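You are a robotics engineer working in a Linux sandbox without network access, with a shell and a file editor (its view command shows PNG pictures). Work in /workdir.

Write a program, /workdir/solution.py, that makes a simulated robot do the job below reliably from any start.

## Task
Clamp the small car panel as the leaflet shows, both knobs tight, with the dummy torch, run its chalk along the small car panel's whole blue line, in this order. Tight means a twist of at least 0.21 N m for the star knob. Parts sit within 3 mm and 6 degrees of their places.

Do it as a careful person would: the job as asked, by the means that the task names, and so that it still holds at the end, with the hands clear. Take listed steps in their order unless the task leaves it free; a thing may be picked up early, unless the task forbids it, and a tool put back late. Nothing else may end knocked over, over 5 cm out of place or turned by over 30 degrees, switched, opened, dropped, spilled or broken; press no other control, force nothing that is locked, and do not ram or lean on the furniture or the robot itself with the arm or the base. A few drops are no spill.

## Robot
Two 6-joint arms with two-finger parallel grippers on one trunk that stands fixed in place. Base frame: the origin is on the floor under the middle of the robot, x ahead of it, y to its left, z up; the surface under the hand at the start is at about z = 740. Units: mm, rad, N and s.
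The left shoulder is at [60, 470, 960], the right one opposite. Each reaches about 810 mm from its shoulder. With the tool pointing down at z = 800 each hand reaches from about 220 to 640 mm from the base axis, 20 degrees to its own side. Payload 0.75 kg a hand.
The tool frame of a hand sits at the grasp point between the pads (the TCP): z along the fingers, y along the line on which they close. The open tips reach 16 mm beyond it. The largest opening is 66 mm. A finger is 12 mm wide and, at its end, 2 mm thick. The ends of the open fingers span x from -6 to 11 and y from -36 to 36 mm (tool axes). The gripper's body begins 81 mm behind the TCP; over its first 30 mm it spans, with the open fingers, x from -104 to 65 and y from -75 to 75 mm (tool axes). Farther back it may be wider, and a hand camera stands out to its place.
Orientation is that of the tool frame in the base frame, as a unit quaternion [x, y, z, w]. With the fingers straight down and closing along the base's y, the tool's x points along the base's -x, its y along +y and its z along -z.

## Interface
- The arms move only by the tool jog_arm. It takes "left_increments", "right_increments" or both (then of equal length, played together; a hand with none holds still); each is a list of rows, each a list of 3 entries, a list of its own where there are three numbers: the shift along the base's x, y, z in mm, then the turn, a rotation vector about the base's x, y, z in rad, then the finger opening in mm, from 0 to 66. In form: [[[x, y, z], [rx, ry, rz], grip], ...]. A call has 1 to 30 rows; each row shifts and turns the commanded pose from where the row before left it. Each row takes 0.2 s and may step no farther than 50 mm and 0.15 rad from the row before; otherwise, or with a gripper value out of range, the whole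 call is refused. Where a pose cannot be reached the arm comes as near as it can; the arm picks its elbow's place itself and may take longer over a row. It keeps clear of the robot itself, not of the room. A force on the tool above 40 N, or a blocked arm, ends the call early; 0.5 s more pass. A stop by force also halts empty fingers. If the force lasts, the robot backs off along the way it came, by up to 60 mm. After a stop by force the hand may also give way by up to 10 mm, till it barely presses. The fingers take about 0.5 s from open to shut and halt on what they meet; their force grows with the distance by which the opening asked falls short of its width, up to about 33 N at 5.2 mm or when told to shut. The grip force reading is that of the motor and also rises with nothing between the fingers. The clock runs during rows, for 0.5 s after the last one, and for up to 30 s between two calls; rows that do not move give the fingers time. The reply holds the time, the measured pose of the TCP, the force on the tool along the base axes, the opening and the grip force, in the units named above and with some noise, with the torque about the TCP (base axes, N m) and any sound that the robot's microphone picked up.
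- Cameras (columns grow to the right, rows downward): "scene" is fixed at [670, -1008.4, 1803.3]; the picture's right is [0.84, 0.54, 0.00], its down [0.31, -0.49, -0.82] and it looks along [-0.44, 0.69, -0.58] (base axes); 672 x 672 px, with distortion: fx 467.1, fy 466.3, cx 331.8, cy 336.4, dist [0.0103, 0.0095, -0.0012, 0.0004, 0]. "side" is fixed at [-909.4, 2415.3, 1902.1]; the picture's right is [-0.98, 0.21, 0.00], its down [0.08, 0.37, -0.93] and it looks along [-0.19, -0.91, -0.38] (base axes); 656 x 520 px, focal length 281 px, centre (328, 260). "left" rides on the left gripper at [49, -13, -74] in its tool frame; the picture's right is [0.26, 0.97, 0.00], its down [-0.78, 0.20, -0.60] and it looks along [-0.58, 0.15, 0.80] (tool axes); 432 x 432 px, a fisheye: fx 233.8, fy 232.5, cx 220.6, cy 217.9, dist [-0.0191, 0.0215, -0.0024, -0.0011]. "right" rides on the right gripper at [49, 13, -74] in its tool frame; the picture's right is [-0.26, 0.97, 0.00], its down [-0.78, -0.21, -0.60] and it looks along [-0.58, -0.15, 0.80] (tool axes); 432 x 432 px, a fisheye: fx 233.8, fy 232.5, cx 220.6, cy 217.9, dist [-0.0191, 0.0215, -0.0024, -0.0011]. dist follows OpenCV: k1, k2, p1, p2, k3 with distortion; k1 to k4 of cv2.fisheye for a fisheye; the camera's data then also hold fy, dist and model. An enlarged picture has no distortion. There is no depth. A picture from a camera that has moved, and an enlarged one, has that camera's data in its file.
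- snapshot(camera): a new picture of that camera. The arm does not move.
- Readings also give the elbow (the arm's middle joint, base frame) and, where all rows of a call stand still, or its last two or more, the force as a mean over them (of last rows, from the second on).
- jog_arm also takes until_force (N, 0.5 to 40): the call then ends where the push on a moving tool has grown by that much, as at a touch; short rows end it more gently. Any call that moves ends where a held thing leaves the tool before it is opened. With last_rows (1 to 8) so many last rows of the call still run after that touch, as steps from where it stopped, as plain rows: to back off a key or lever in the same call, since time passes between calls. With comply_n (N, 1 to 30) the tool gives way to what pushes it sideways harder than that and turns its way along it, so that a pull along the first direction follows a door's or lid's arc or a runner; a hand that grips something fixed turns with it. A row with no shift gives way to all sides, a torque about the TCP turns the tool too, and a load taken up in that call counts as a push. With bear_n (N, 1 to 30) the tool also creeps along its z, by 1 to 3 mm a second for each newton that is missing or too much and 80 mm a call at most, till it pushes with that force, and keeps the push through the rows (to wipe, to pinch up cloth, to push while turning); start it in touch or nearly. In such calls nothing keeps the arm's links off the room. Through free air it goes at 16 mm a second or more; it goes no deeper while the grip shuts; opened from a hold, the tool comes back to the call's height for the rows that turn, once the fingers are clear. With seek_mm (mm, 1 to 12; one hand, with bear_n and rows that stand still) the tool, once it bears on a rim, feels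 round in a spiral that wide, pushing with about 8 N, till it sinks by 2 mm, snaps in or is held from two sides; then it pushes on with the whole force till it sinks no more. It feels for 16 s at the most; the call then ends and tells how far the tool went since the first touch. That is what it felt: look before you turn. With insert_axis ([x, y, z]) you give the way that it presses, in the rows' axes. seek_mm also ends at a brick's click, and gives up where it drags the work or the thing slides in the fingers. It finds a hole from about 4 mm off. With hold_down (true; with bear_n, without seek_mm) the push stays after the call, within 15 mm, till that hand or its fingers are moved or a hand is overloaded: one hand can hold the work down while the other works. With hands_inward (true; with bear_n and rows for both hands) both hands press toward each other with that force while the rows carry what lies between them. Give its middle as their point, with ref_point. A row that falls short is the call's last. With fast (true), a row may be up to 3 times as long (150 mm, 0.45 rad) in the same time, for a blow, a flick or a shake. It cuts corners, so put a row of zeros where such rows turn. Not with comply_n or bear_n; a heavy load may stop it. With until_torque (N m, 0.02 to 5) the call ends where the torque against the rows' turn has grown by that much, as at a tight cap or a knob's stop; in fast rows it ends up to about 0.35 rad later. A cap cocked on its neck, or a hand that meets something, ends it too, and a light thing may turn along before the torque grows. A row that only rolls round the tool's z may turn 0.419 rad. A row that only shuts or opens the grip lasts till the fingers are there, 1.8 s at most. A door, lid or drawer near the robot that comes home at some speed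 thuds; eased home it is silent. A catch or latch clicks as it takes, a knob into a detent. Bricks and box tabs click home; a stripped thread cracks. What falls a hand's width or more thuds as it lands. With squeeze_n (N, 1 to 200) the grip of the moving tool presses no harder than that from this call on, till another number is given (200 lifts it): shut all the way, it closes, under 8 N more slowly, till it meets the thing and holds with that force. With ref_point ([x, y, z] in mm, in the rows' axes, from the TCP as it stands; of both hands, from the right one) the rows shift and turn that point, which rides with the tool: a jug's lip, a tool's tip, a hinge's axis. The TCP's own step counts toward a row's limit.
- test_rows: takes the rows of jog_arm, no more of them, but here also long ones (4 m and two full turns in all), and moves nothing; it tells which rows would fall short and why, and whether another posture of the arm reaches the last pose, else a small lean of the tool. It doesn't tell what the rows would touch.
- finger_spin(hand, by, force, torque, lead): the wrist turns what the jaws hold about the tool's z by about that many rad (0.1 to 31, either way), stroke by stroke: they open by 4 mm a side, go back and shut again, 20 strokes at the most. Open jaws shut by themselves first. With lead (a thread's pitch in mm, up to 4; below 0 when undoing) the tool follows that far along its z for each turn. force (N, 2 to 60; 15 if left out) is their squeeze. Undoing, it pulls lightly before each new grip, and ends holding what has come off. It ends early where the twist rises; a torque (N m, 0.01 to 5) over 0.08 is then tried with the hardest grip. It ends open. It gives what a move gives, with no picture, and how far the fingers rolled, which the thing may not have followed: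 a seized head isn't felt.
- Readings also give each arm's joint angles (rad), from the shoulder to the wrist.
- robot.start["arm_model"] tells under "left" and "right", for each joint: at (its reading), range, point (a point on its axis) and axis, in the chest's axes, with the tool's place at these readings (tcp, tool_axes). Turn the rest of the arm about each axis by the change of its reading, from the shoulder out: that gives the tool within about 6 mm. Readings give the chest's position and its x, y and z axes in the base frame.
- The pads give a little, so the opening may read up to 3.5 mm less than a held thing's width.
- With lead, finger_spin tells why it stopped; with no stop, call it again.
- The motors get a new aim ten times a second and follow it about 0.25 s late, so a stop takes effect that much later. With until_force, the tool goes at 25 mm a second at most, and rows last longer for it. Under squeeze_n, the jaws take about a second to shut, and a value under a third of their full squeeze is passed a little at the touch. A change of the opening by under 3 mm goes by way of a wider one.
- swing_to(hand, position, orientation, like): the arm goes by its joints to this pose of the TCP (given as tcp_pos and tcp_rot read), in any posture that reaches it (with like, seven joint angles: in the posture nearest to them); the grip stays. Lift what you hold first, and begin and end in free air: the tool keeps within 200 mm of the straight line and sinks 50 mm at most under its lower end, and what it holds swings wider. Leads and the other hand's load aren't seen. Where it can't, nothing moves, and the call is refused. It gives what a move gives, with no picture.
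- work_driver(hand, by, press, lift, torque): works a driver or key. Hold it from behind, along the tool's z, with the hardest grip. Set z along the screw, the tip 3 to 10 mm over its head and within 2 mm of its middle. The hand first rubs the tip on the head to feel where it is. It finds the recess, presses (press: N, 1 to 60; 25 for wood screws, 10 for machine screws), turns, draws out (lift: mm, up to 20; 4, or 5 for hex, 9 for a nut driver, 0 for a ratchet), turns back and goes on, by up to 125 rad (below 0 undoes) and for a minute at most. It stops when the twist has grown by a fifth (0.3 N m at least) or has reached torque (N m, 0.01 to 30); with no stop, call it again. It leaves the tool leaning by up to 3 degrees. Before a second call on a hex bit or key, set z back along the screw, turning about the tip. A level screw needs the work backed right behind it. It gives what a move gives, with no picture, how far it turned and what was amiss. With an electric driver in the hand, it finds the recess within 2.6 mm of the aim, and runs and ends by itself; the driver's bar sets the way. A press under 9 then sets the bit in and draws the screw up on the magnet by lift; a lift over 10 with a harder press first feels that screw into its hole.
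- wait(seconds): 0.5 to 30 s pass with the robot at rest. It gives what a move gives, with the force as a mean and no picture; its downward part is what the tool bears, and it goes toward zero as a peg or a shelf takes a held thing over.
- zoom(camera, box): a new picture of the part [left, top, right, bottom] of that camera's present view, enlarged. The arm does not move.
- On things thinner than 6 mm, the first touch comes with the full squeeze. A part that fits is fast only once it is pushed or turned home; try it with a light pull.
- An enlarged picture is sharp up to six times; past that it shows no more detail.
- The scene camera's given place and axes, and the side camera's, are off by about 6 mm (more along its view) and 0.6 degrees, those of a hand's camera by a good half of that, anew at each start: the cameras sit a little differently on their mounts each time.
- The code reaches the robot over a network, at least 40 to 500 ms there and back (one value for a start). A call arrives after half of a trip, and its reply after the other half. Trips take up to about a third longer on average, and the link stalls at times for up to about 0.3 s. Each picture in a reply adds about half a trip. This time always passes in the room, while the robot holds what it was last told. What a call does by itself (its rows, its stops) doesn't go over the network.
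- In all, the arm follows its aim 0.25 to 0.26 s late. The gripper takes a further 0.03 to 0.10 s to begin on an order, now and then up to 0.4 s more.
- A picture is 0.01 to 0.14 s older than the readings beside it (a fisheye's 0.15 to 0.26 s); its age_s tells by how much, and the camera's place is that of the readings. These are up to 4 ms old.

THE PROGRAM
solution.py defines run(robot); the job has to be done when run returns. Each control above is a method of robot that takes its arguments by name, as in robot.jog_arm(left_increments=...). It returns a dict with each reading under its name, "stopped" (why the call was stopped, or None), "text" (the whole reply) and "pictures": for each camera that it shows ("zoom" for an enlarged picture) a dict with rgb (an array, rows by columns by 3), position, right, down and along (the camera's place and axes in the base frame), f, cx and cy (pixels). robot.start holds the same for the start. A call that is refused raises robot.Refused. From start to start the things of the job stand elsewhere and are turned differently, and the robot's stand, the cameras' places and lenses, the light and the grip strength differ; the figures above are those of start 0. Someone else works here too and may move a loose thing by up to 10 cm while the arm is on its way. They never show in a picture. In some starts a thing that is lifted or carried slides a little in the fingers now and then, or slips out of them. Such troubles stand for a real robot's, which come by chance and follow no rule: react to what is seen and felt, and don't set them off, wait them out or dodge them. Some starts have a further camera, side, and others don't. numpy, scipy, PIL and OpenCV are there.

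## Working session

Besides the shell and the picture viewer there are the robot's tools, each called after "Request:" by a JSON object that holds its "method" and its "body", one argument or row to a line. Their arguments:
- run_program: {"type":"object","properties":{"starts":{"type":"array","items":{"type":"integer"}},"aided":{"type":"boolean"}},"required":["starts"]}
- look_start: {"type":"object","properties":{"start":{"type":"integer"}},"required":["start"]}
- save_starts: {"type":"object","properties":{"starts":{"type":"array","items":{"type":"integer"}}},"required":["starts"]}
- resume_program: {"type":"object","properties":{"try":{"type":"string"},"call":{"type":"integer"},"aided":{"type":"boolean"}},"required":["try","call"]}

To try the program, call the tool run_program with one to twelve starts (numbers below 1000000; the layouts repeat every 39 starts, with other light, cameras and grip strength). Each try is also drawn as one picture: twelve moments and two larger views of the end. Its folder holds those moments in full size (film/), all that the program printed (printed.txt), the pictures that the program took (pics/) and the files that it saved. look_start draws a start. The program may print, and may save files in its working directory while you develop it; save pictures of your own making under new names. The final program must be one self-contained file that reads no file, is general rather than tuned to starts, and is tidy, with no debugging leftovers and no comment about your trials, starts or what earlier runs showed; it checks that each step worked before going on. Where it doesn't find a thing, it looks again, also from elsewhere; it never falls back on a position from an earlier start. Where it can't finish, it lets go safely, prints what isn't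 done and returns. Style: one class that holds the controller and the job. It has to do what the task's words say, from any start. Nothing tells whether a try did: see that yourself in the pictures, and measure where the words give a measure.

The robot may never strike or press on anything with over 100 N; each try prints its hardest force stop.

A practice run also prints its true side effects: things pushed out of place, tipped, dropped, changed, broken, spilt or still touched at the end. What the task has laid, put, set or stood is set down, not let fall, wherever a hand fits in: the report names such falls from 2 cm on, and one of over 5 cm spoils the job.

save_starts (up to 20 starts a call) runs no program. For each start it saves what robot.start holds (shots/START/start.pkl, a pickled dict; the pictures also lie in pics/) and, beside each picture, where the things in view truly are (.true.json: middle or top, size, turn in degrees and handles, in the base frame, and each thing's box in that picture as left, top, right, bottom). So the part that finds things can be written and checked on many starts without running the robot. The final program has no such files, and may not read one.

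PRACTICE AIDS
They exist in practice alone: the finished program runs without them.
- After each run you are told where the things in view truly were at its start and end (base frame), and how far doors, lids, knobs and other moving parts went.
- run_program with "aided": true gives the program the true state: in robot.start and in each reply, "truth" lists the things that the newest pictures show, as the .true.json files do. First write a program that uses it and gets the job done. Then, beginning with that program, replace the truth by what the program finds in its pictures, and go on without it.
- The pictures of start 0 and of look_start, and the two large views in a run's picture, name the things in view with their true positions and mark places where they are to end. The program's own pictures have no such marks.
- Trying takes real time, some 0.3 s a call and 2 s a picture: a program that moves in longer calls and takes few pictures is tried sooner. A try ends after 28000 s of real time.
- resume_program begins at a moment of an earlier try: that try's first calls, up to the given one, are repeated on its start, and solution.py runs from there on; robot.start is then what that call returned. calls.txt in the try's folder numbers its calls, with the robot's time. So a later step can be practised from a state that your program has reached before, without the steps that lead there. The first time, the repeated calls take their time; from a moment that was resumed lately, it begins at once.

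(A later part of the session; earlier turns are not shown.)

View /workdir/tmp/a.png

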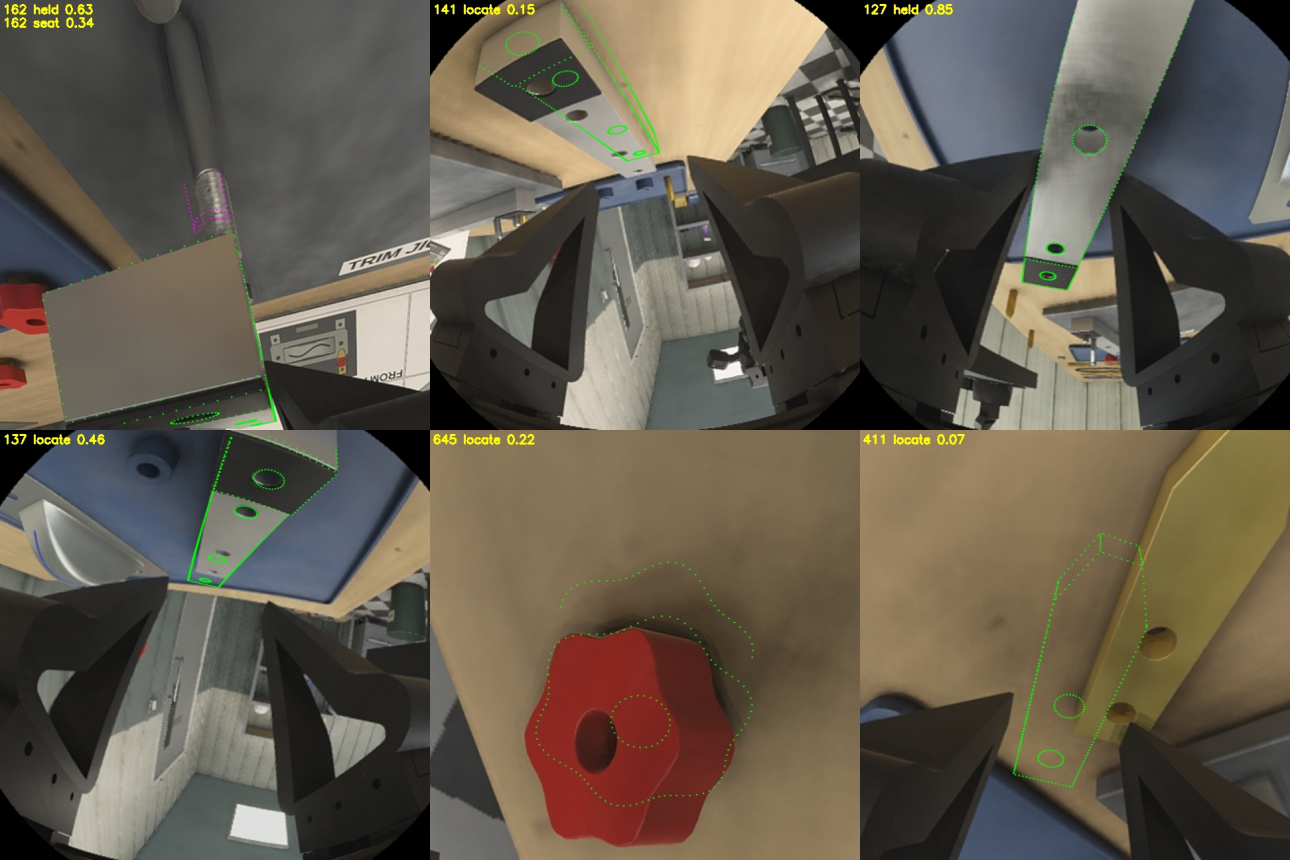

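```bash
cd /workdir && wc -l src/* && cat src/0* src/1_geom.py src/2_shapes.py
```

```text
  204 src/1_geom.py
  251 src/2_shapes.py
  163 src/3_vision.py
  122 src/4_maps.py
  127 src/5_motion.py
   84 src/6_calib.py
  127 src/7_find.py
  110 src/8_plan.py
  361 src/90_hands.py
   73 src/92_knob.py
   91 src/93_chalk.py
 1713 total
"""Clamp the small car panel in the trim jig, then chalk its blue line.

Lengths are in mm and angles in rad. A pose is a 4 x 4 matrix; most helpers also take stacks of poses.
"""
from types import SimpleNamespace as Bag

import cv2
import numpy as np
from scipy.spatial import ConvexHull
from scipy.spatial.transform import Rotation

X, Y, Z = range(3)
norm = np.linalg.norm
inv = np.linalg.inv


# ---------------------------------------------------------------- poses

def shift(x=0.0, y=0.0, z=0.0):
    point = np.stack(np.broadcast_arrays(x, y, z), -1)
    pose = np.tile(np.eye(4), point.shape[:-1] + (1, 1))
    pose[..., :3, 3] = point
    return pose


def turn(axis, angle):
    pose = np.tile(np.eye(4), np.shape(angle) + (1, 1))
    i, j = (axis + 1) % 3, (axis + 2) % 3
    pose[..., i, i] = pose[..., j, j] = np.cos(angle)
    pose[..., j, i] = np.sin(angle)
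    pose[..., i, j] = -np.sin(angle)
    return pose


def twist(six):
    """The pose of a shift and a rotation vector."""
    pose = shift(*six[:3])
    pose[:3, :3] = Rotation.from_rotvec(six[3:]).as_matrix()
    return pose


def untwist(pose):
    return np.r_[pose[:3, 3], Rotation.from_matrix(pose[:3, :3]).as_rotvec()]


def gap(start, end):
    """The shift and the turn, in base axes, that lead from one pose to another."""
    return np.r_[end[:3, 3] - start[:3, 3], untwist(end @ inv(start))[3:]]


def nudged(pose, six):
    """The pose after a shift and a turn about its own origin, both in base axes."""
    return shift(*pose[:3, 3]) @ twist(six) @ shift(*-pose[:3, 3]) @ pose


def apply(pose, points):
    points = np.asarray(points, float)
    origin = pose[..., :3, 3] if points.ndim == 1 else pose[..., None, :3, 3]
    return points @ np.swapaxes(pose[..., :3, :3], -1, -2) + origin


def heading(pose):
    return np.arctan2(pose[..., 1, 0], pose[..., 0, 0])


def lean(pose):
    return np.arccos(np.clip(pose[..., 2, 2], -1, 1))


def upright(pose):
    return shift(*pose[:3, 3]) @ turn(Z, heading(pose))


def spread(slide, swing, frame=np.eye(4)):
    """The covariance of a pose that may slide along and swing about the axes of a frame."""
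    axes = frame[:3, :3]
    lever = np.block([[axes, np.cross(frame[:3, 3], axes.T).T], [np.zeros((3, 3)), axes]])
    return lever @ np.diag(np.r_[np.ones(3) * slide, np.ones(3) * swing] ** 2) @ lever.T


def grid(*axes):
    return [values.ravel() for values in np.meshgrid(*axes, indexing='ij')]


def around(count):
    return np.arange(count) * 2 * np.pi / count


# ---------------------------------------------------------------- arms

UPPER_ARM, FOREARM, HAND = 305.85, 300.0, 199.7
PINCH = shift(3.4, 0, 14.5)  # where the fingertips meet, in the tool frame
OPEN, REACH = 66.0, 593.0
SAGGED = np.array([0, 1, 1, 0, 0, 0])  # the sense in which the joints go when an arm sinks
FLAWS = [0.018, 0.012, 0.012, 0.04, 0.04, 0.045, 0.02, 0.04]  # usual sizes of what joint_error takes


def forward(arm, joints):
    """The tool pose for waist, shoulder, elbow, forearm roll, wrist pitch and wrist roll."""
    q = np.moveaxis(joints, -1, 0)
    return (shift(*arm.shoulder) @ turn(Z, q[0]) @ turn(Y, q[1]) @ shift(z=UPPER_ARM) @ turn(Y, q[2])
            @ shift(z=FOREARM) @ turn(Z, q[3]) @ turn(Y, q[4]) @ turn(Z, q[5]) @ shift(z=HAND))


def wrist(arm, tool):
    return apply(tool, [0, 0, -HAND]) - arm.shoulder


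def inverse(arm, tool):
    """The joints for a tool pose; beyond its reach the arm points straight at it."""
    x, y, z = np.moveaxis(wrist(arm, tool), -1, 0)
    bend = np.arccos(np.clip((x * x + y * y + z * z - UPPER_ARM ** 2 - FOREARM ** 2) / (2 * UPPER_ARM * FOREARM), -1, 1))
    waist = np.arctan2(y, x)
    dip = np.arctan2(np.hypot(x, y), z) - np.arctan2(FOREARM * np.sin(bend), UPPER_ARM + FOREARM * np.cos(bend))
    rest = turn(Y, -dip - bend) @ turn(Z, -waist) @ tool
    return np.stack([waist, dip, bend, np.arctan2(rest[..., 1, 2], rest[..., 0, 2]), lean(rest),
                     np.arctan2(rest[..., 2, 1], -rest[..., 2, 0])], -1)


def levers(joints):
    """How far the wrist stands out from the shoulder and from the elbow, in metres."""
    outer = FOREARM * np.sin(joints[..., 1] + joints[..., 2]) / 1000
    return UPPER_ARM * np.sin(joints[..., 1]) / 1000 + outer, outer


def joint_error(flaws, joints):
    """True minus read joints: six offsets, and the give of shoulder and elbow under their load."""
    error = flaws[..., :6] + 0 * joints
    error[..., 1:3] += flaws[..., 6:] * np.stack(levers(joints), -1)
    return error


def true_tool(arm, read, flaws):
    joints = inverse(arm, read)
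    return forward(arm, joints + joint_error(flaws, joints))


def motor_joints(arm, tool):
    """The joint readings at which the tool truly has this pose."""
    joints = inverse(arm, tool)
    return joints - joint_error(arm.flaws, joints)


def lead(joints, sense, load):
    """How far each motor's aim must lie ahead of a joint that moves in this sense, for weight and friction."""
    inner, outer = levers(joints)
    weight = np.array([0, (0.045 + load / 265) * inner, 0.0105 + load / 130 * outer, 0, 0.003, 0])
    friction = np.array([0.004, 0.002 + 0.026 * inner, 0.002 + 0.028 * outer, 0, 0, 0])
    return friction * sense - weight


def facing(arm, point, tilt, side=0.0, roll=0.0):
    """A tool pose at a point with the fingers down, tilted away from the shoulder."""
    waist = np.arctan2(point[1] - arm.shoulder[1], point[0] - arm.shoulder[0])
    return shift(*point) @ turn(Z, waist) @ turn(Y, np.pi - tilt) @ turn(X, side) @ turn(Z, roll)


def strain(arm, tool):
    """How awkward tool poses are for an arm; infinite where it cannot work."""
    q = np.abs(np.moveaxis(inverse(arm, tool), -1, 0))
    place = wrist(arm, tool)
    total = 2 * np.maximum((norm(place, axis=-1) - 565) / (REACH - 565), 0) ** 2
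    for value, easy, limit in ((norm(place, axis=-1), 540, REACH), (-norm(place[..., :2], axis=-1), -230, -150),
                               (q[1], 1.3, 1.39), (q[3], 1.0, 2.2), (-q[4], -0.5, -0.2), (q[4], 1.5, 2.0),
                               (q[5], 2.3, 2.9)):
        excess = np.maximum(value - easy, 0) / (limit - easy)
        total = total + np.where(excess < 1, excess ** 2, np.inf)
    return total


def within_reach(arm, tool, limit=REACH):
    place = wrist(arm, tool)
    return shift(*place * min(limit / norm(place) - 1, 0)) @ tool


def tipped(arm, tools, point, limit=REACH - 2, most=0.2):
    """Tool poses, tipped about one of their points, by an angle at most, till the wrist is within a limit."""
    pivot, place = apply(tools, point), wrist(arm, tools)
    reach = norm(place, axis=-1, keepdims=True)
    axis = np.cross(place, arm.shoulder - pivot) / reach
    gain = norm(axis, axis=-1, keepdims=True)
    swing = np.clip((reach - limit) / gain, 0, most) * axis / gain
    result = tools.copy()
    result[..., :3, :3] = Rotation.from_rotvec(swing).as_matrix() @ tools[..., :3, :3]
    result[..., :3, 3] += pivot - apply(result, point)
    return result


def hand_balls(opening):
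    """Balls (x, y, z, radius) in the tool frame that cover a hand, with a margin round its body."""
    balls = [(50, 0, -92, 30), (-60, 0, -114, 32), (-86, 0, -114, 31), (0, 0, -150, 50), (0, 0, -200, 55)]
    balls += [(x, y, -102, 30) for x in (-12, 12) for y in (-55, -20, 20, 55)]
    for xs, y, z, radius in (((-1, 3.4, 8), 1, 15, 1.2), ((-3, 9), 3, 7, 3), ((-4, 9), 5.5, -3, 5),
                             ((-7, 10), 9, -17, 8), ((-8, 14), 14, -42, 14), ((-10, 16), 22, -65, 22)):
        balls += [(x, side * (opening / 2 + y), z, radius) for x in xs for side in (-1, 1)]
    return np.array(balls)


def forearm_points(arm, tools):
    joints = inverse(arm, tools)
    joints[..., 3:] = 0
    return apply(forward(arm, joints), [[0, 0, -HAND - back] for back in (60, 120, 180)])


# ---------------------------------------------------------------- shapes
# A shape has edges that show in a picture, cones whose outline shows, and convex solids that hide and block.

def circle(x, y, radius, count):
    return np.c_[x + radius * np.cos(around(count)), y + radius * np.sin(around(count))]


def box(x0, x1, y0, y1):
    return np.array([[x0, y0], [x1, y0], [x1, y1], [x0, y1]], float)


def level(outline, z):
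    return np.c_[outline, np.full(len(outline), z)]


def edge(points, step=1.0):
    pieces = []
        marks = np.linspace(a, b, max(round(norm(np.subtract(a, b)) / step), 1) + 1)
        pieces += [('edge', piece) for piece in zip(marks, marks[1:])]
    return pieces


def rim(outline, z, step=1.0):
    return edge(level(np.vstack([outline, outline[:1]]), z), step)


def ring(x, y, z, radius):
    count = int(12 + 4 * radius)
    return rim(circle(x, y, radius / np.cos(np.pi / count), count), z, 5)


def solid(*layers):
    return [('solid', np.vstack(layers))]


def cone(x, y, z0, z1, r0, r1):
    return [('cone', (x, y, z0, z1, r0, r1))] + solid(level(circle(x, y, r0, 14), z0), level(circle(x, y, r1, 14), z1))


def prism(outline, z0, z1, step=1.0):
    uprights = [piece for x, y in outline for piece in edge([(x, y, z0), (x, y, z1)], step)]
    return rim(outline, z0, step) + rim(outline, z1, step) + uprights + solid(level(outline, z0), level(outline, z1))


def shape(pieces):
    edges, cones, solids = ([data for kind, data in pieces if kind == wanted] for wanted in ('edge', 'cone', 'solid'))
    corners = np.vstack(solids)
    middle = (corners.min(0) + corners.max(0)) / 2
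    return Bag(edges=np.reshape(edges, (-1, 2, 3)), cones=cones, hulls=solids, corners=corners, middle=middle,
               radius=norm(corners - middle, axis=1).max(),
               solids=[np.unique(ConvexHull(points).equations.round(5), axis=0) for points in solids])


def finger_shape(opening):
    pieces = []
    for side in (-1, 1):
        def placed(points):
            return (np.array(points) + [0, opening / 2, 0]) * [1, side, 1]
        tip = placed([[-12.3, 2.9, -15], [-1.6, 0, 16.1], [8.3, 0, 16.1], [8.3, 1.7, 16.1], [14.75, 14.9, -15],
                      [14.75, 2.9, -15], [-1.6, 1.7, 16.1], [-12.3, 14.9, -15]])
        waist = placed(level(box(-19, 21.5, 4.5, 23), -40))
        pieces += edge(tip[:5], 1.5) + solid(tip) + solid(tip[tip[:, 2] < 0], waist)
        pieces += solid(waist, placed(level(box(-23, 30, 5, 26), -48)), placed(level(box(-23, 29, 5, 26), -62)),
                        placed(level(box(-23, 23, 5, 26), -90)))
    return shape(pieces)


PLATE, RAIL_X, DOWEL_Y, PIN_Y, STUD_Y, POST_Y, STUD_TOP = 15.0, 102.0, -74.8, -15.0, 47.2, 73.2, 72.8
DOME_TOP, CHALK_RADIUS, HOLDER = 52.4, 3.0, 55.0


def jig_shape():
    pieces = prism(box(-149.5, 149.5, -104.6, 104.6), 0, PLATE, 3) + rim(box(-35.25, 35.25, -95.4, -78.7), PLATE, 2)
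    for x in (-RAIL_X, RAIL_X):
        for y, top, taper, tip in ((DOWEL_Y, 27, 3, 1.8), (POST_Y, 48, 3, 1.8), (STUD_Y, STUD_TOP, 0.9, 3.05)):
            pieces += cone(x, y, PLATE, top - taper, 3.95, 3.95)
            pieces += ring(x, y, PLATE, 3.95) + ring(x, y, top - taper, 3.95) + ring(x, y, top, tip)
        pieces += ring(x, STUD_Y, 53.3, 3.95)
    return shape(pieces)


def rail_shape():
    heel = box(-15, 15, 59.5, 89)
    return shape(prism(box(-15, 15, -89, 89), 0, 20, 2) + rim(heel, 22, 2) + solid(level(heel, 20), level(heel, 22))
                 + ring(0, -74, 20, 4.7) + ring(0, -14.3, 20, 5.6) + ring(0, 48, 20, 4.7) + ring(0, 74, 22, 4.7))


def pin(x, foot, top, radius):
    """What shows of a pin above a rim of some radius."""
    return (cone(x, 0, foot, top - 8, 5, 5) + cone(x, 0, top - 8, top, 5, 2) + ring(x, 0, foot, radius)
            + ring(x, 0, top, 2))


def blue_line(count, middle):
    """Points along the panel's blue line, given the pose of its middle, and the dome's normal at each."""
    x = np.linspace(-66.2, 66.2, count)
    normals = np.c_[72.6 * x / 70 ** 2, 0 * x, 1 + 0 * x] @ middle[:3, :3].T
    points = np.c_[x, 11 * np.sin(np.pi * x / 66.2), -36.3 * (x / 70) ** 2]
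    return apply(middle, points), normals / norm(normals, axis=1)[:, None]


def dome(top):
    """The panel's dome and its blue line, with the middle of that at a height."""
    line, normals = blue_line(70, shift(z=top))
    across = np.cross(np.gradient(line, axis=0), normals)
    across *= 2 / norm(across, axis=1)[:, None]
    x, y = grid(np.linspace(-82, 82, 11), [-27, 27])
    return edge(line + across, 9) + edge(line - across, 9) + solid(np.c_[x, y, top - 2.4 - 48 * (x / 82) ** 2])


def panel_shape():
    half = np.array([[-115, -45], [115, -45], [124, -36], [124, 36]])
    flange = np.vstack([half, -half])
    return shape(rim(flange, 2, 2) + rim(box(-82.15, 82.15, -28, 28), 2, 3) + ring(-RAIL_X, 0, 2, 5.9)
                 + ring(RAIL_X, 0, 2, 5.9) + solid(level(flange, 0), level(flange, 2)) + dome(DOME_TOP))


def strap_shape():
    outline = np.array([[-4.9, -41.5], [4.9, -41.5], [12, -28.6], [12, 41.5], [-12, 41.5], [-12, -28.6]])
    return shape(prism(outline, 0, 12, 1.5) + ring(0, 1.6, 12, 4.7) + ring(0, 27.6, 12, 4.7))


def collar_shape():
    return shape(cone(0, 0, 0, 7.3, 11, 11) + ring(0, 0, 0, 11) + ring(0, 0, 7.3, 11) + ring(0, 0, 8, 10.3)
                 + ring(0, 0, 8, 5.2))


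def knob_shape():
    star = circle(0, 0, 15.4 + 1.25 * np.cos(6 * around(96)), 96)
    pieces = rim(star, 10, 5) + rim(star, 23, 5) + ring(0, 0, 23, 4.45) + cone(0, 0, 0, 10, 7.7, 7.7) + ring(0, 0, 0, 7.7)
    for outline in [circle(0, 0, 14.1, 12)] + [star[np.r_[-4:5:2, 44:53:2] + 16 * lobe] for lobe in range(3)]:
        pieces += solid(level(outline, 10), level(outline, 23))
    return shape(pieces)


def torch_shape():
    cones = ((0, 2.8, 0.8, 2.9), (2.8, 12.5, 2.9, 2.9), (12.5, 40.6, 3.9, 12.4), (40.6, 128.5, 12.4, 12.4))
    rings = ((0, 0.8), (2.8, 2.9), (12.5, 3.9), (50.5, 12.4), (112.1, 12.4), (122, 12.4), (128.5, 12.4), (130, 11))
    return shape(sum([cone(0, 0, *sizes) for sizes in cones] + [ring(0, 0, *sizes) for sizes in rings], []))


def holder_shape(top):
    return shape(cone(0, 0, top - HOLDER, top, 20, 20) + ring(0, 0, top, 20) + ring(0, 0, top, 13.5))


SHAPES = dict(jig=jig_shape(), rail=rail_shape(), pin=shape(pin(0, 0, 36, 5)), panel=panel_shape(), strap=strap_shape(),
              collar=collar_shape(), knob=knob_shape(), torch=torch_shape(), holder=holder_shape(HOLDER))


# ---------------------------------------------------------------- parts

def table(columns, **rows):
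    return {kind: Bag(**dict(zip(columns.split(), row))) for kind, row in rows.items()}


def stance(size, height, period=2 * np.pi, rest=np.eye(4), better=0):
    """A way for a part to rest.

    It has the size and height of the part's coloured patch, the turn that leaves it the same, its pose on the ground,
    and the number of the better stance into which one hold can bring it.
    """
    return Bag(size=size, height=height, period=period, rest=rest, better=better)


def lying(height, middle):
    return shift(-middle, 0, height) @ turn(Y, np.pi / 2)


# The first stance of a part is the upright one.
PARTS = dict(panel=Bag(count=1, colour='grey', stances=[stance((248, 90), 3, np.pi)]),
             torch=Bag(count=1, colour='amber', stances=[stance((36, 36), 116, 0)]),
             rail=Bag(count=2, colour='grey', stances=[stance((32, 178), 13)]),
             strap=Bag(count=2, colour='yellow', stances=[stance((24, 80), 8)]),
             knob=Bag(count=2, colour='red', stances=[stance((32, 32), 17, np.pi / 3)]),
             pin=Bag(count=2, colour='gold', stances=[stance((16, 16), 17, 0), stance((36, 12), 5, rest=lying(5, 17))]),
             collar=Bag(count=2, colour='grey', stances=[stance((20, 20), 6, 0)]))

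# How each part is held: the width between the fingertips, where they may meet, their headings, how far out of square
# they may come at it, how many turns of the part hold alike, the axis about which it is taken not to turn in the
# fingers, and its weight (N).
ACROSS = [np.pi / 2, -np.pi / 2]
HOLDS = table('width points yaws slant spins steady weight',
              panel=(56, [(x, 0, 24) for x in (0, -20, 20, -35, 35)], [0], 0.2, 2, [], 1.5),
              torch=(25, [(0, 0, 105)], [0], 0, 24, [Z], 0.7),
              rail=(30, [(0, y, 12) for y in (5, -20, 30, -40, 45, -55, 60)], ACROSS, 0.3, 1, [Y], 2.7),
              strap=(24, [(0, y, 7) for y in (3, -18, 18, 33)], ACROSS, 0.3, 1, [Y], 0.6),
              knob=(32, [(0, 0, 16)], [0], 0, 24, [], 0.2),
              pin=(10, [(0, 0, 24)], [0], 0, 24, [Z], 0.2),
              collar=(22, [(0, 0, 5)], [0], 0, 24, [Z], 0.2))

# What guides a part into its seat, each with its origin in the middle of its top.
STUD = shape(cone(0, 0, -12, -0.9, 3.95, 3.95) + ring(0, 0, -0.9, 3.95) + ring(0, 0, 0, 3.05))
SOCKET = shape(ring(0, 0, 0, 5.6) + solid(level(box(-9, 9, -9, 9), -1), level(box(-9, 9, -9, 9), 0)))
PINS = shape([piece for x in (-RAIL_X, RAIL_X)
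              for piece in pin(x, -16, 0, 5.3) + rim(box(x - 15, x + 15, -74.8, 73.7), -16, 6)])
PIN_HEAD = shape(pin(0, 20, 36, 5.3))
LINE = shape(dome(0))
MOUTH = holder_shape(0)

# Where each part sits on the jig (on its +x side), its guide, how far that stands above the seat, the height from
# which the part slides home by itself, how far it may be tipped, and the y of the hole that takes the guide.
SEATS = table('place guide entry slide tip hole',
              rail=((RAIL_X, -0.8, PLATE), STUD, STUD_TOP - PLATE, 6, 0.04, 48),
              pin=((RAIL_X, PIN_Y, PLATE), SOCKET, 20, 10, 0.05, 0),
              panel=((0, PIN_Y, 35), PINS, 16, 5, 0.17, 0),
              strap=((RAIL_X, 45.6, 37), STUD, STUD_TOP - 37, 6, 0.06, 1.6),
              collar=((RAIL_X, STUD_Y, 49), STUD, STUD_TOP - 49, 11, 0.1, 0),
              knob=((RAIL_X, STUD_Y, 64.5), STUD, STUD_TOP - 64.5, 3.5, 0.03, 0),
              torch=(None, MOUTH, HOLDER, 12, 0, 0))
RELAY_COST = 2.5
WIGGLE = np.outer([1, 1, 0, -1, -1, 0], [0, 4, 0]).tolist() + np.outer([1, 1, 0, -1, -1, 0], [1.5, 0, 0]).tolist()
COLLAR_TOP, KNOB_GRIP, KNOB_GAPE, PITCH = 57.0, 15.0, 54.0, 1.25
TIGHT = 0.21  # N m


def is_tight(twists):
    """Whether a knob has resisted with well over the twist asked, or with safely more for several steps."""
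    return max(twists, default=0) > 1.6 * TIGHT or sum(twist > 1.2 * TIGHT for twist in twists) > 3


def grips(kind, slanting):
    """The tool poses, in a part's frame, that can take it, and the cost of each.

    Those of the first row are square to the part. With the others it swings square as the fingers shut.
    """
    hold = HOLDS[kind]
    slants = hold.slant * np.array([0, -0.5, 0.5, -1, 1] if slanting and hold.slant else [0])
    skew, side = np.array(grid(slants, slants))[..., None]
    index, yaw, tilt = grid(range(len(hold.points)), hold.yaws, around(80))
    points = np.array(hold.points)[index]
    poses = shift(*points.T) @ turn(Z, yaw + skew) @ turn(X, side) @ turn(Y, np.pi - tilt)
    return poses @ inv(PINCH), (norm(points - points[0], axis=1) / 25) ** 2 + (side / 0.12) ** 2 + (skew / 0.12) ** 2


def spins(kind):
    return turn(Z, around(HOLDS[kind].spins))


def gape(kind):
    """The opening with which the fingers go round a part."""
    return min(OPEN, HOLDS[kind].width + 12)


def settled(thing):
    """A loose thing's pose, put level unless it plainly leans."""
    rest = PARTS[thing.kind].stances[thing.stance].rest
    place = thing.pose @ inv(rest)
    return thing.pose if lean(place) > 0.06 else upright(place) @ rest

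cat: 'src/0*': No such file or directory
```

```bash
cd /workdir && cat src/3_vision.py src/4_maps.py
```

```text
# ---------------------------------------------------------------- pictures

def project(picture, points):
    """The pixels of points given in the base frame."""
    x, y, z = np.moveaxis(apply(inv(picture.pose), points), -1, 0)
    if picture.fisheye is None:
        scale = 1 / np.maximum(z, 1e-3)
    else:
        radius = np.hypot(x, y) + 1e-9
        angle = np.arctan2(radius, z)
        scale = angle * np.polyval(picture.fisheye, angle ** 2) / radius
    return np.stack([x * scale, y * scale], -1) * picture.focal + picture.centre


def unproject(picture, pixels, z):
    """The points at a height that these pixels show."""
    flat = (np.asarray(pixels, float) - picture.centre) / picture.focal
    if picture.fisheye is not None:
        angle = radius = norm(flat, axis=-1, keepdims=True) + 1e-9
        for _ in range(5):
            angle = radius / np.polyval(picture.fisheye, angle ** 2)
        flat = flat * np.tan(angle) / radius
    rays = flat @ picture.pose[:3, :2].T + picture.pose[:3, 2]
    return picture.pose[:3, 3] + rays * (z - picture.pose[2, 3]) / np.minimum(rays[..., 2:], -1e-3)


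def framed(picture, pixels):
    inside = ((pixels > 4) & (pixels < np.array(picture.image.shape[1::-1]) - 5)).all(-1)
    if picture.fisheye is not None:
        inside &= norm((pixels - picture.centre) / picture.focal, axis=-1) < 0.99
    return inside


def sample(image, pixels, method=cv2.INTER_LINEAR):
    return cv2.remap(image, pixels.astype(np.float32), None, method, borderMode=cv2.BORDER_REPLICATE)


def hidden(eye, points, form, pose, margin):
    """Which points a shape hides from the eye."""
    eye, points = apply(inv(pose), eye), apply(inv(pose), points)
    result = np.zeros(len(points), bool)
    for planes in form.solids:
        rate = (points - eye) @ planes[:, :3].T
        cut = (margin - planes[:, :3] @ eye - planes[:, 3]) / np.where(np.abs(rate) < 1e-9, 1e-9, rate)
        result |= np.where(rate < 0, cut, 0).max(1, initial=0) < np.where(rate >= 0, cut, 1).min(1, initial=1)
    return result


def outline(form, eye):
    """A shape's edges, with the flanks and shoulders of its cones as they look from the eye."""
    pieces = [form.edges]
    for x, y, z0, z1, r0, r1 in form.cones:
        ratio = (r0 + (r1 - r0) * (eye[2] - z0) / (z1 - z0)) / (np.hypot(eye[0] - x, eye[1] - y) + 1e-9)
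        frame = shift(x, y) @ turn(Z, np.arctan2(eye[1] - y, eye[0] - x))
        flank = np.linspace([r0, 0, z0], [r1, 0, z1], int(z1 - z0) + 2)
        lines = [apply(frame @ turn(Z, side * np.arccos(ratio)), flank) for side in (-1, 1) if abs(ratio) < 1]
        if r0 > r1:
            lines.append(apply(frame @ turn(Z, np.linspace(0.5, 1.5, 17) * np.pi), flank[0]))
        pieces += [np.stack([line[:-1], line[1:]], 1) for line in lines]
    return np.concatenate(pieces)


def visible(picture, form, pose, screens=()):
    """The bits of a shape's edges that a picture should show; screens are (shape, pose) pairs that may hide them."""
    eye = picture.pose[:3, 3]
    pieces = outline(form, apply(inv(pose), eye))
    points = apply(pose, pieces.mean(1))
    keep = np.flatnonzero(framed(picture, project(picture, points)))
    keep = keep[~hidden(eye, points[keep], form, pose, -0.1)]
    for screen in [*picture.screens, *screens]:
        keep = keep[~hidden(eye, points[keep], *screen, 0.7)]
    ends = project(picture, apply(pose, pieces[keep]))
    along = ends[:, 1] - ends[:, 0]
    length = norm(along, axis=1) + 1e-9
    return Bag(pieces=pieces[keep], points=pieces[keep].mean(1), pixels=ends.mean(1), weight=np.minimum(length / 3, 1),
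               normals=along[:, ::-1] * [-1, 1] / length[:, None])


def edge_peaks(picture, bits, reach):
    """Where the picture has edges along each bit's normal, and how plain they are (0 to 1)."""
    steps = np.arange(-reach - 2, reach + 3)
    lines = bits.pixels[:, None] + steps[:, None] * bits.normals[:, None]
    along = bits.normals[:, None, ::-1] * [1, -1]
    values = sum(sample(picture.image, lines + side * along, cv2.INTER_CUBIC) for side in (-1, 0, 1)) / 3
    slope = norm(values[:, 2:] - values[:, :-2], axis=2) / 2
    before, here, after = slope[:, :-2], slope[:, 1:-1], slope[:, 2:]
    peak = (here >= before) & (here > after) & (here > 2)
    places = steps[2:-2] + peak * 0.5 * (before - after) / np.minimum(before - 2 * here + after, -1e-6)
    return places, peak * here ** 2 / (here ** 2 + 36)


def drift(picture, bits, pose):
    """How far each bit has moved along its normal at a pose, and the slope of that for the pose's six freedoms."""
    probes = bits.points + np.vstack([np.zeros(3), 0.01 * np.eye(3)])[:, None]
    moved = ((project(picture, apply(pose, probes)) - bits.pixels) * bits.normals).sum(-1)
    slope = 100 * (moved[1:] - moved[0]).T
    return moved[0], np.c_[slope, np.cross(bits.points, slope)]


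def fit(pictures, form, guess, doubt, blurs, screens=(), start=None):
    """Move a shape till its edges lie on those in the pictures, forgiving first wide and then narrow misses (mm).

    Gives the pose, its covariance, the share of the edges that were found and how many that is.
    """
    pose = guess if start is None else start
    prior = inv(doubt)
    for blur in blurs:
        views = []
        for picture in pictures:
            bits = visible(picture, form, pose, screens)
            if len(bits.points):
                distance = np.median(norm(apply(pose, bits.points) - picture.pose[:3, 3], axis=1))
                width = np.clip(blur * picture.focal[0] / distance, 1, 16)
                views.append((picture, bits, width, *edge_peaks(picture, bits, int(2.5 * width + 1))))
        for _ in range(3):
            stiffness, pull = prior.copy(), -prior @ untwist(inv(guess) @ pose)
            found = sought = 1e-9
            for picture, bits, width, places, plainness in views:
                moved, slope = drift(picture, bits, pose)
                misses = places - moved[:, None]
                merits = plainness * np.exp(-0.5 * (misses / width) ** 2)
                best = np.arange(len(merits)), merits.argmax(1)
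                weight = bits.weight * merits[best]
                stiffness += slope.T @ (slope * weight[:, None]) / (0.7 * width) ** 2
                pull += slope.T @ (weight * misses[best]) / (0.7 * width) ** 2
                found += weight.sum()
                sought += bits.weight.sum()
            pose = pose @ twist(np.linalg.solve(stiffness, pull))
    return Bag(pose=pose, doubt=inv(stiffness), score=found / (sought + 2), found=found)


def grain(picture):
    """For each pixel, the direction of its edge (as a doubled angle), scaled by how plain the edge is."""
    if picture.grain is None:
        smooth = cv2.GaussianBlur(picture.image, (0, 0), 0.8)
        gx, gy = cv2.Sobel(smooth, -1, 1, 0) / 8, cv2.Sobel(smooth, -1, 0, 1) / 8
        xx, xy, yy = (gx * gx).sum(2), (gx * gy).sum(2), (gy * gy).sum(2)
        picture.grain = np.dstack([xx - yy, 2 * xy]) / (xx + yy + 25)[..., None]
    return picture.grain


def rate(picture, form, pose, moves, screens=()):
    """How well a shape matches a picture after each of many small moves in its own frame."""
    bits = visible(picture, form, pose, screens)
    if len(bits.points) < 8:
        return np.zeros(len(moves))
    some = slice(None, None, len(bits.points) // 120 + 1)
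    first, second = (project(picture, apply(pose @ moves, bits.pieces[some, end])) for end in (0, 1))
    dx, dy = np.moveaxis(second - first, -1, 0)
    seen = sample(grain(picture), (first + second) / 2)
    match = (seen[..., 0] * (dy * dy - dx * dx) - seen[..., 1] * 2 * dx * dy) / (dx * dx + dy * dy + 1e-9)
    return match @ bits.weight[some] / (bits.weight[some].sum() + 1)


def distance_to(form, pose, points):
    """How far points lie outside a shape, at least."""
    points = apply(inv(pose), points)
    result = norm(points - form.middle, axis=-1) - form.radius
    near = result < 70
    result[near] = np.min([(points[near] @ planes[:, :3].T + planes[:, 3]).max(1) for planes in form.solids], 0)
    return result


# ---------------------------------------------------------------- the bench from above

CELL = 2.0
TERRACES = np.r_[0:30:5, 40:260:20]
MAP_X, MAP_Y = np.meshgrid(np.arange(180, 900, CELL), np.arange(-700, 720, CELL))


def cell_of(points):
    """The map's (row, column) indices of points."""
    index = np.round((np.asarray(points)[..., :2] - [MAP_X[0, 0], MAP_Y[0, 0]]) / CELL).astype(int)
    return np.clip(index[..., 1], 0, MAP_X.shape[0] - 1), np.clip(index[..., 0], 0, MAP_X.shape[1] - 1)


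def depth(mask):
    """How far each cell lies within a mask."""
    return CELL * np.minimum(cv2.distanceTransform(np.uint8(mask), cv2.DIST_L2, 5), 999)


def grown(mask, margin):
    return depth(mask == 0) <= margin if margin >= 0 else depth(mask) > -margin


def hull_of(mask):
    """The convex hull of a mask, without its specks and hairs."""
    mask = cv2.morphologyEx(np.uint8(mask), cv2.MORPH_OPEN, np.ones((3, 3)))
    _, labels, stats, _ = cv2.connectedComponentsWithStats(mask)
    points = cv2.findNonZero(mask * (stats[labels, cv2.CC_STAT_AREA] > 800))
    return cv2.fillConvexPoly(0 * mask, cv2.convexHull(points), 1) > 0


def open_view(picture):
    """1 for the pixels that the fingers leave free."""
    rows, columns = picture.image.shape[:2]
    mask = framed(picture, np.dstack(np.meshgrid(range(columns), range(rows)))) > silhouette(picture, *picture.screens[0])
    return cv2.erode(np.float32(mask), np.ones((5, 5)))


def from_above(picture, layers, z):
    """Layers of a picture laid out on the map at a height, and how well the picture shows each cell."""
    points = np.dstack([MAP_X, MAP_Y, np.full(MAP_X.shape, z)])
    pixels = project(picture, points)
    rays = picture.pose[:3, 3] - points
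    return sample(layers, pixels), sample(open_view(picture), pixels) * (rays[..., 2] / norm(rays, axis=2)) ** 4


def overlay(pictures, layers, z):
    views = [from_above(picture, layer, z) for picture, layer in zip(pictures, layers)]
    total = sum(np.atleast_3d(values) * weight[..., None] for values, weight in views)
    return total / (sum(weight for _, weight in views)[..., None] + 0.01)


def tint(colours):
    """Log ratios of red to green and of green to blue, and log brightness."""
    red, green, blue = np.moveaxis(np.log(colours + 8), -1, 0)
    return np.stack([red - green, green - blue, (red + green + blue) / 3], -1)


def coloured(picture, name):
    """1 for the pixels of a colour. Tints count from that of the jig's plate, in units of the wood's yellowness."""
    if picture.hues is None:
        picture.hues = (tint(picture.image)[..., :2] - picture.arm.cast) / picture.arm.warmth
    red, yellow = picture.hues[..., 0], picture.hues[..., 1]
    window = np.ones((int(picture.focal[0] / 8),) * 2)
    warmer = cv2.morphologyEx(cv2.blur(yellow, (3, 3)), cv2.MORPH_TOPHAT, window)
    return np.float32(dict(wood=(np.abs(yellow - 1.05) < 0.4) & (np.abs(red - 0.52 * yellow) < 0.22),
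                           blue=(yellow < -0.4) & (red < -0.2),
                           grey=(np.abs(yellow - 0.15) < 0.5) & (np.abs(red) < 0.35),
                           yellow=(yellow > 0.9) & (yellow - 1.9 * red > 0.55),
                           gold=(yellow + warmer > 2.1) & (red > 0.25 * yellow),
                           amber=(yellow > 1.7) & (red < 0.36 * yellow),
                           red=red - 0.52 * yellow > 1.3)[name])


def silhouette(picture, form, pose):
    mask = np.zeros(picture.image.shape[:2], np.uint8)
    for corners in form.hulls:
        pixels = np.clip(project(picture, apply(pose, corners)), -9999, 9999)
        cv2.fillConvexPoly(mask, cv2.convexHull(pixels.round().astype(np.int32)), 1)
    return mask


def contrast(picture, kind, pose, screens):
    """How much more of a part's colour lies within its silhouette than just round it."""
    free = open_view(picture)
    for screen in screens:
        free *= 1 - silhouette(picture, *screen)
    inner = silhouette(picture, SHAPES[kind], pose)
    pixels = picture.focal[0] / norm(pose[:3, 3] - picture.pose[:3, 3])
    distance = cv2.distanceTransform(1 - inner, cv2.DIST_L2, 3)
    outer = (distance > 1 + pixels) & (distance < 3 + 6 * pixels)
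    colour = coloured(picture, PARTS[kind].colour)
    within, without = ((colour * free * zone).sum() / ((free * zone).sum() + 1) for zone in (inner, outer))
    return within - without


def patch(width, length, yaw, size):
    """A map kernel that is 1 inside a turned rectangle."""
    x, y = np.meshgrid(*[np.arange(-size, size + 1) * CELL] * 2)
    across, along = x * np.cos(yaw) + y * np.sin(yaw), y * np.cos(yaw) - x * np.sin(yaw)
    return np.float32((np.abs(across) <= width / 2) & (np.abs(along) <= length / 2))


def rectangles(mask, width, length, border, count, allowed=True):
    """The poses (at height 0) where a rectangle best fills a mask while a border round it stays out."""
    size = int((np.hypot(width, length) / 2 + 1.5 * border) / CELL)
    yaws = around(72)[:36] if width != length else [0.0]
    best, best_yaw = np.full(mask.shape, -1.0), np.zeros(mask.shape)
    for yaw in yaws:
        inner = patch(width, length, yaw, size)
        outer = patch(width + 2 * border, length + 2 * border, yaw, size) - inner
        score = cv2.filter2D(np.float32(mask), -1, inner / inner.sum() - outer / outer.sum())
        best_yaw[score > best] = yaw
        best = np.maximum(best, score)
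    poses, best = [], best * allowed
    while len(poses) < count and best.max() > 0.06:
        cell = np.unravel_index(best.argmax(), best.shape)
        poses.append(shift(MAP_X[cell], MAP_Y[cell]) @ turn(Z, best_yaw[cell]))
        local = apply(inv(poses[-1]), np.dstack([MAP_X, MAP_Y, 0 * MAP_X]))
        best[(np.abs(local[..., 0]) < width) & (np.abs(local[..., 1]) < max(0.7 * length, width))] = 0
    return poses
```

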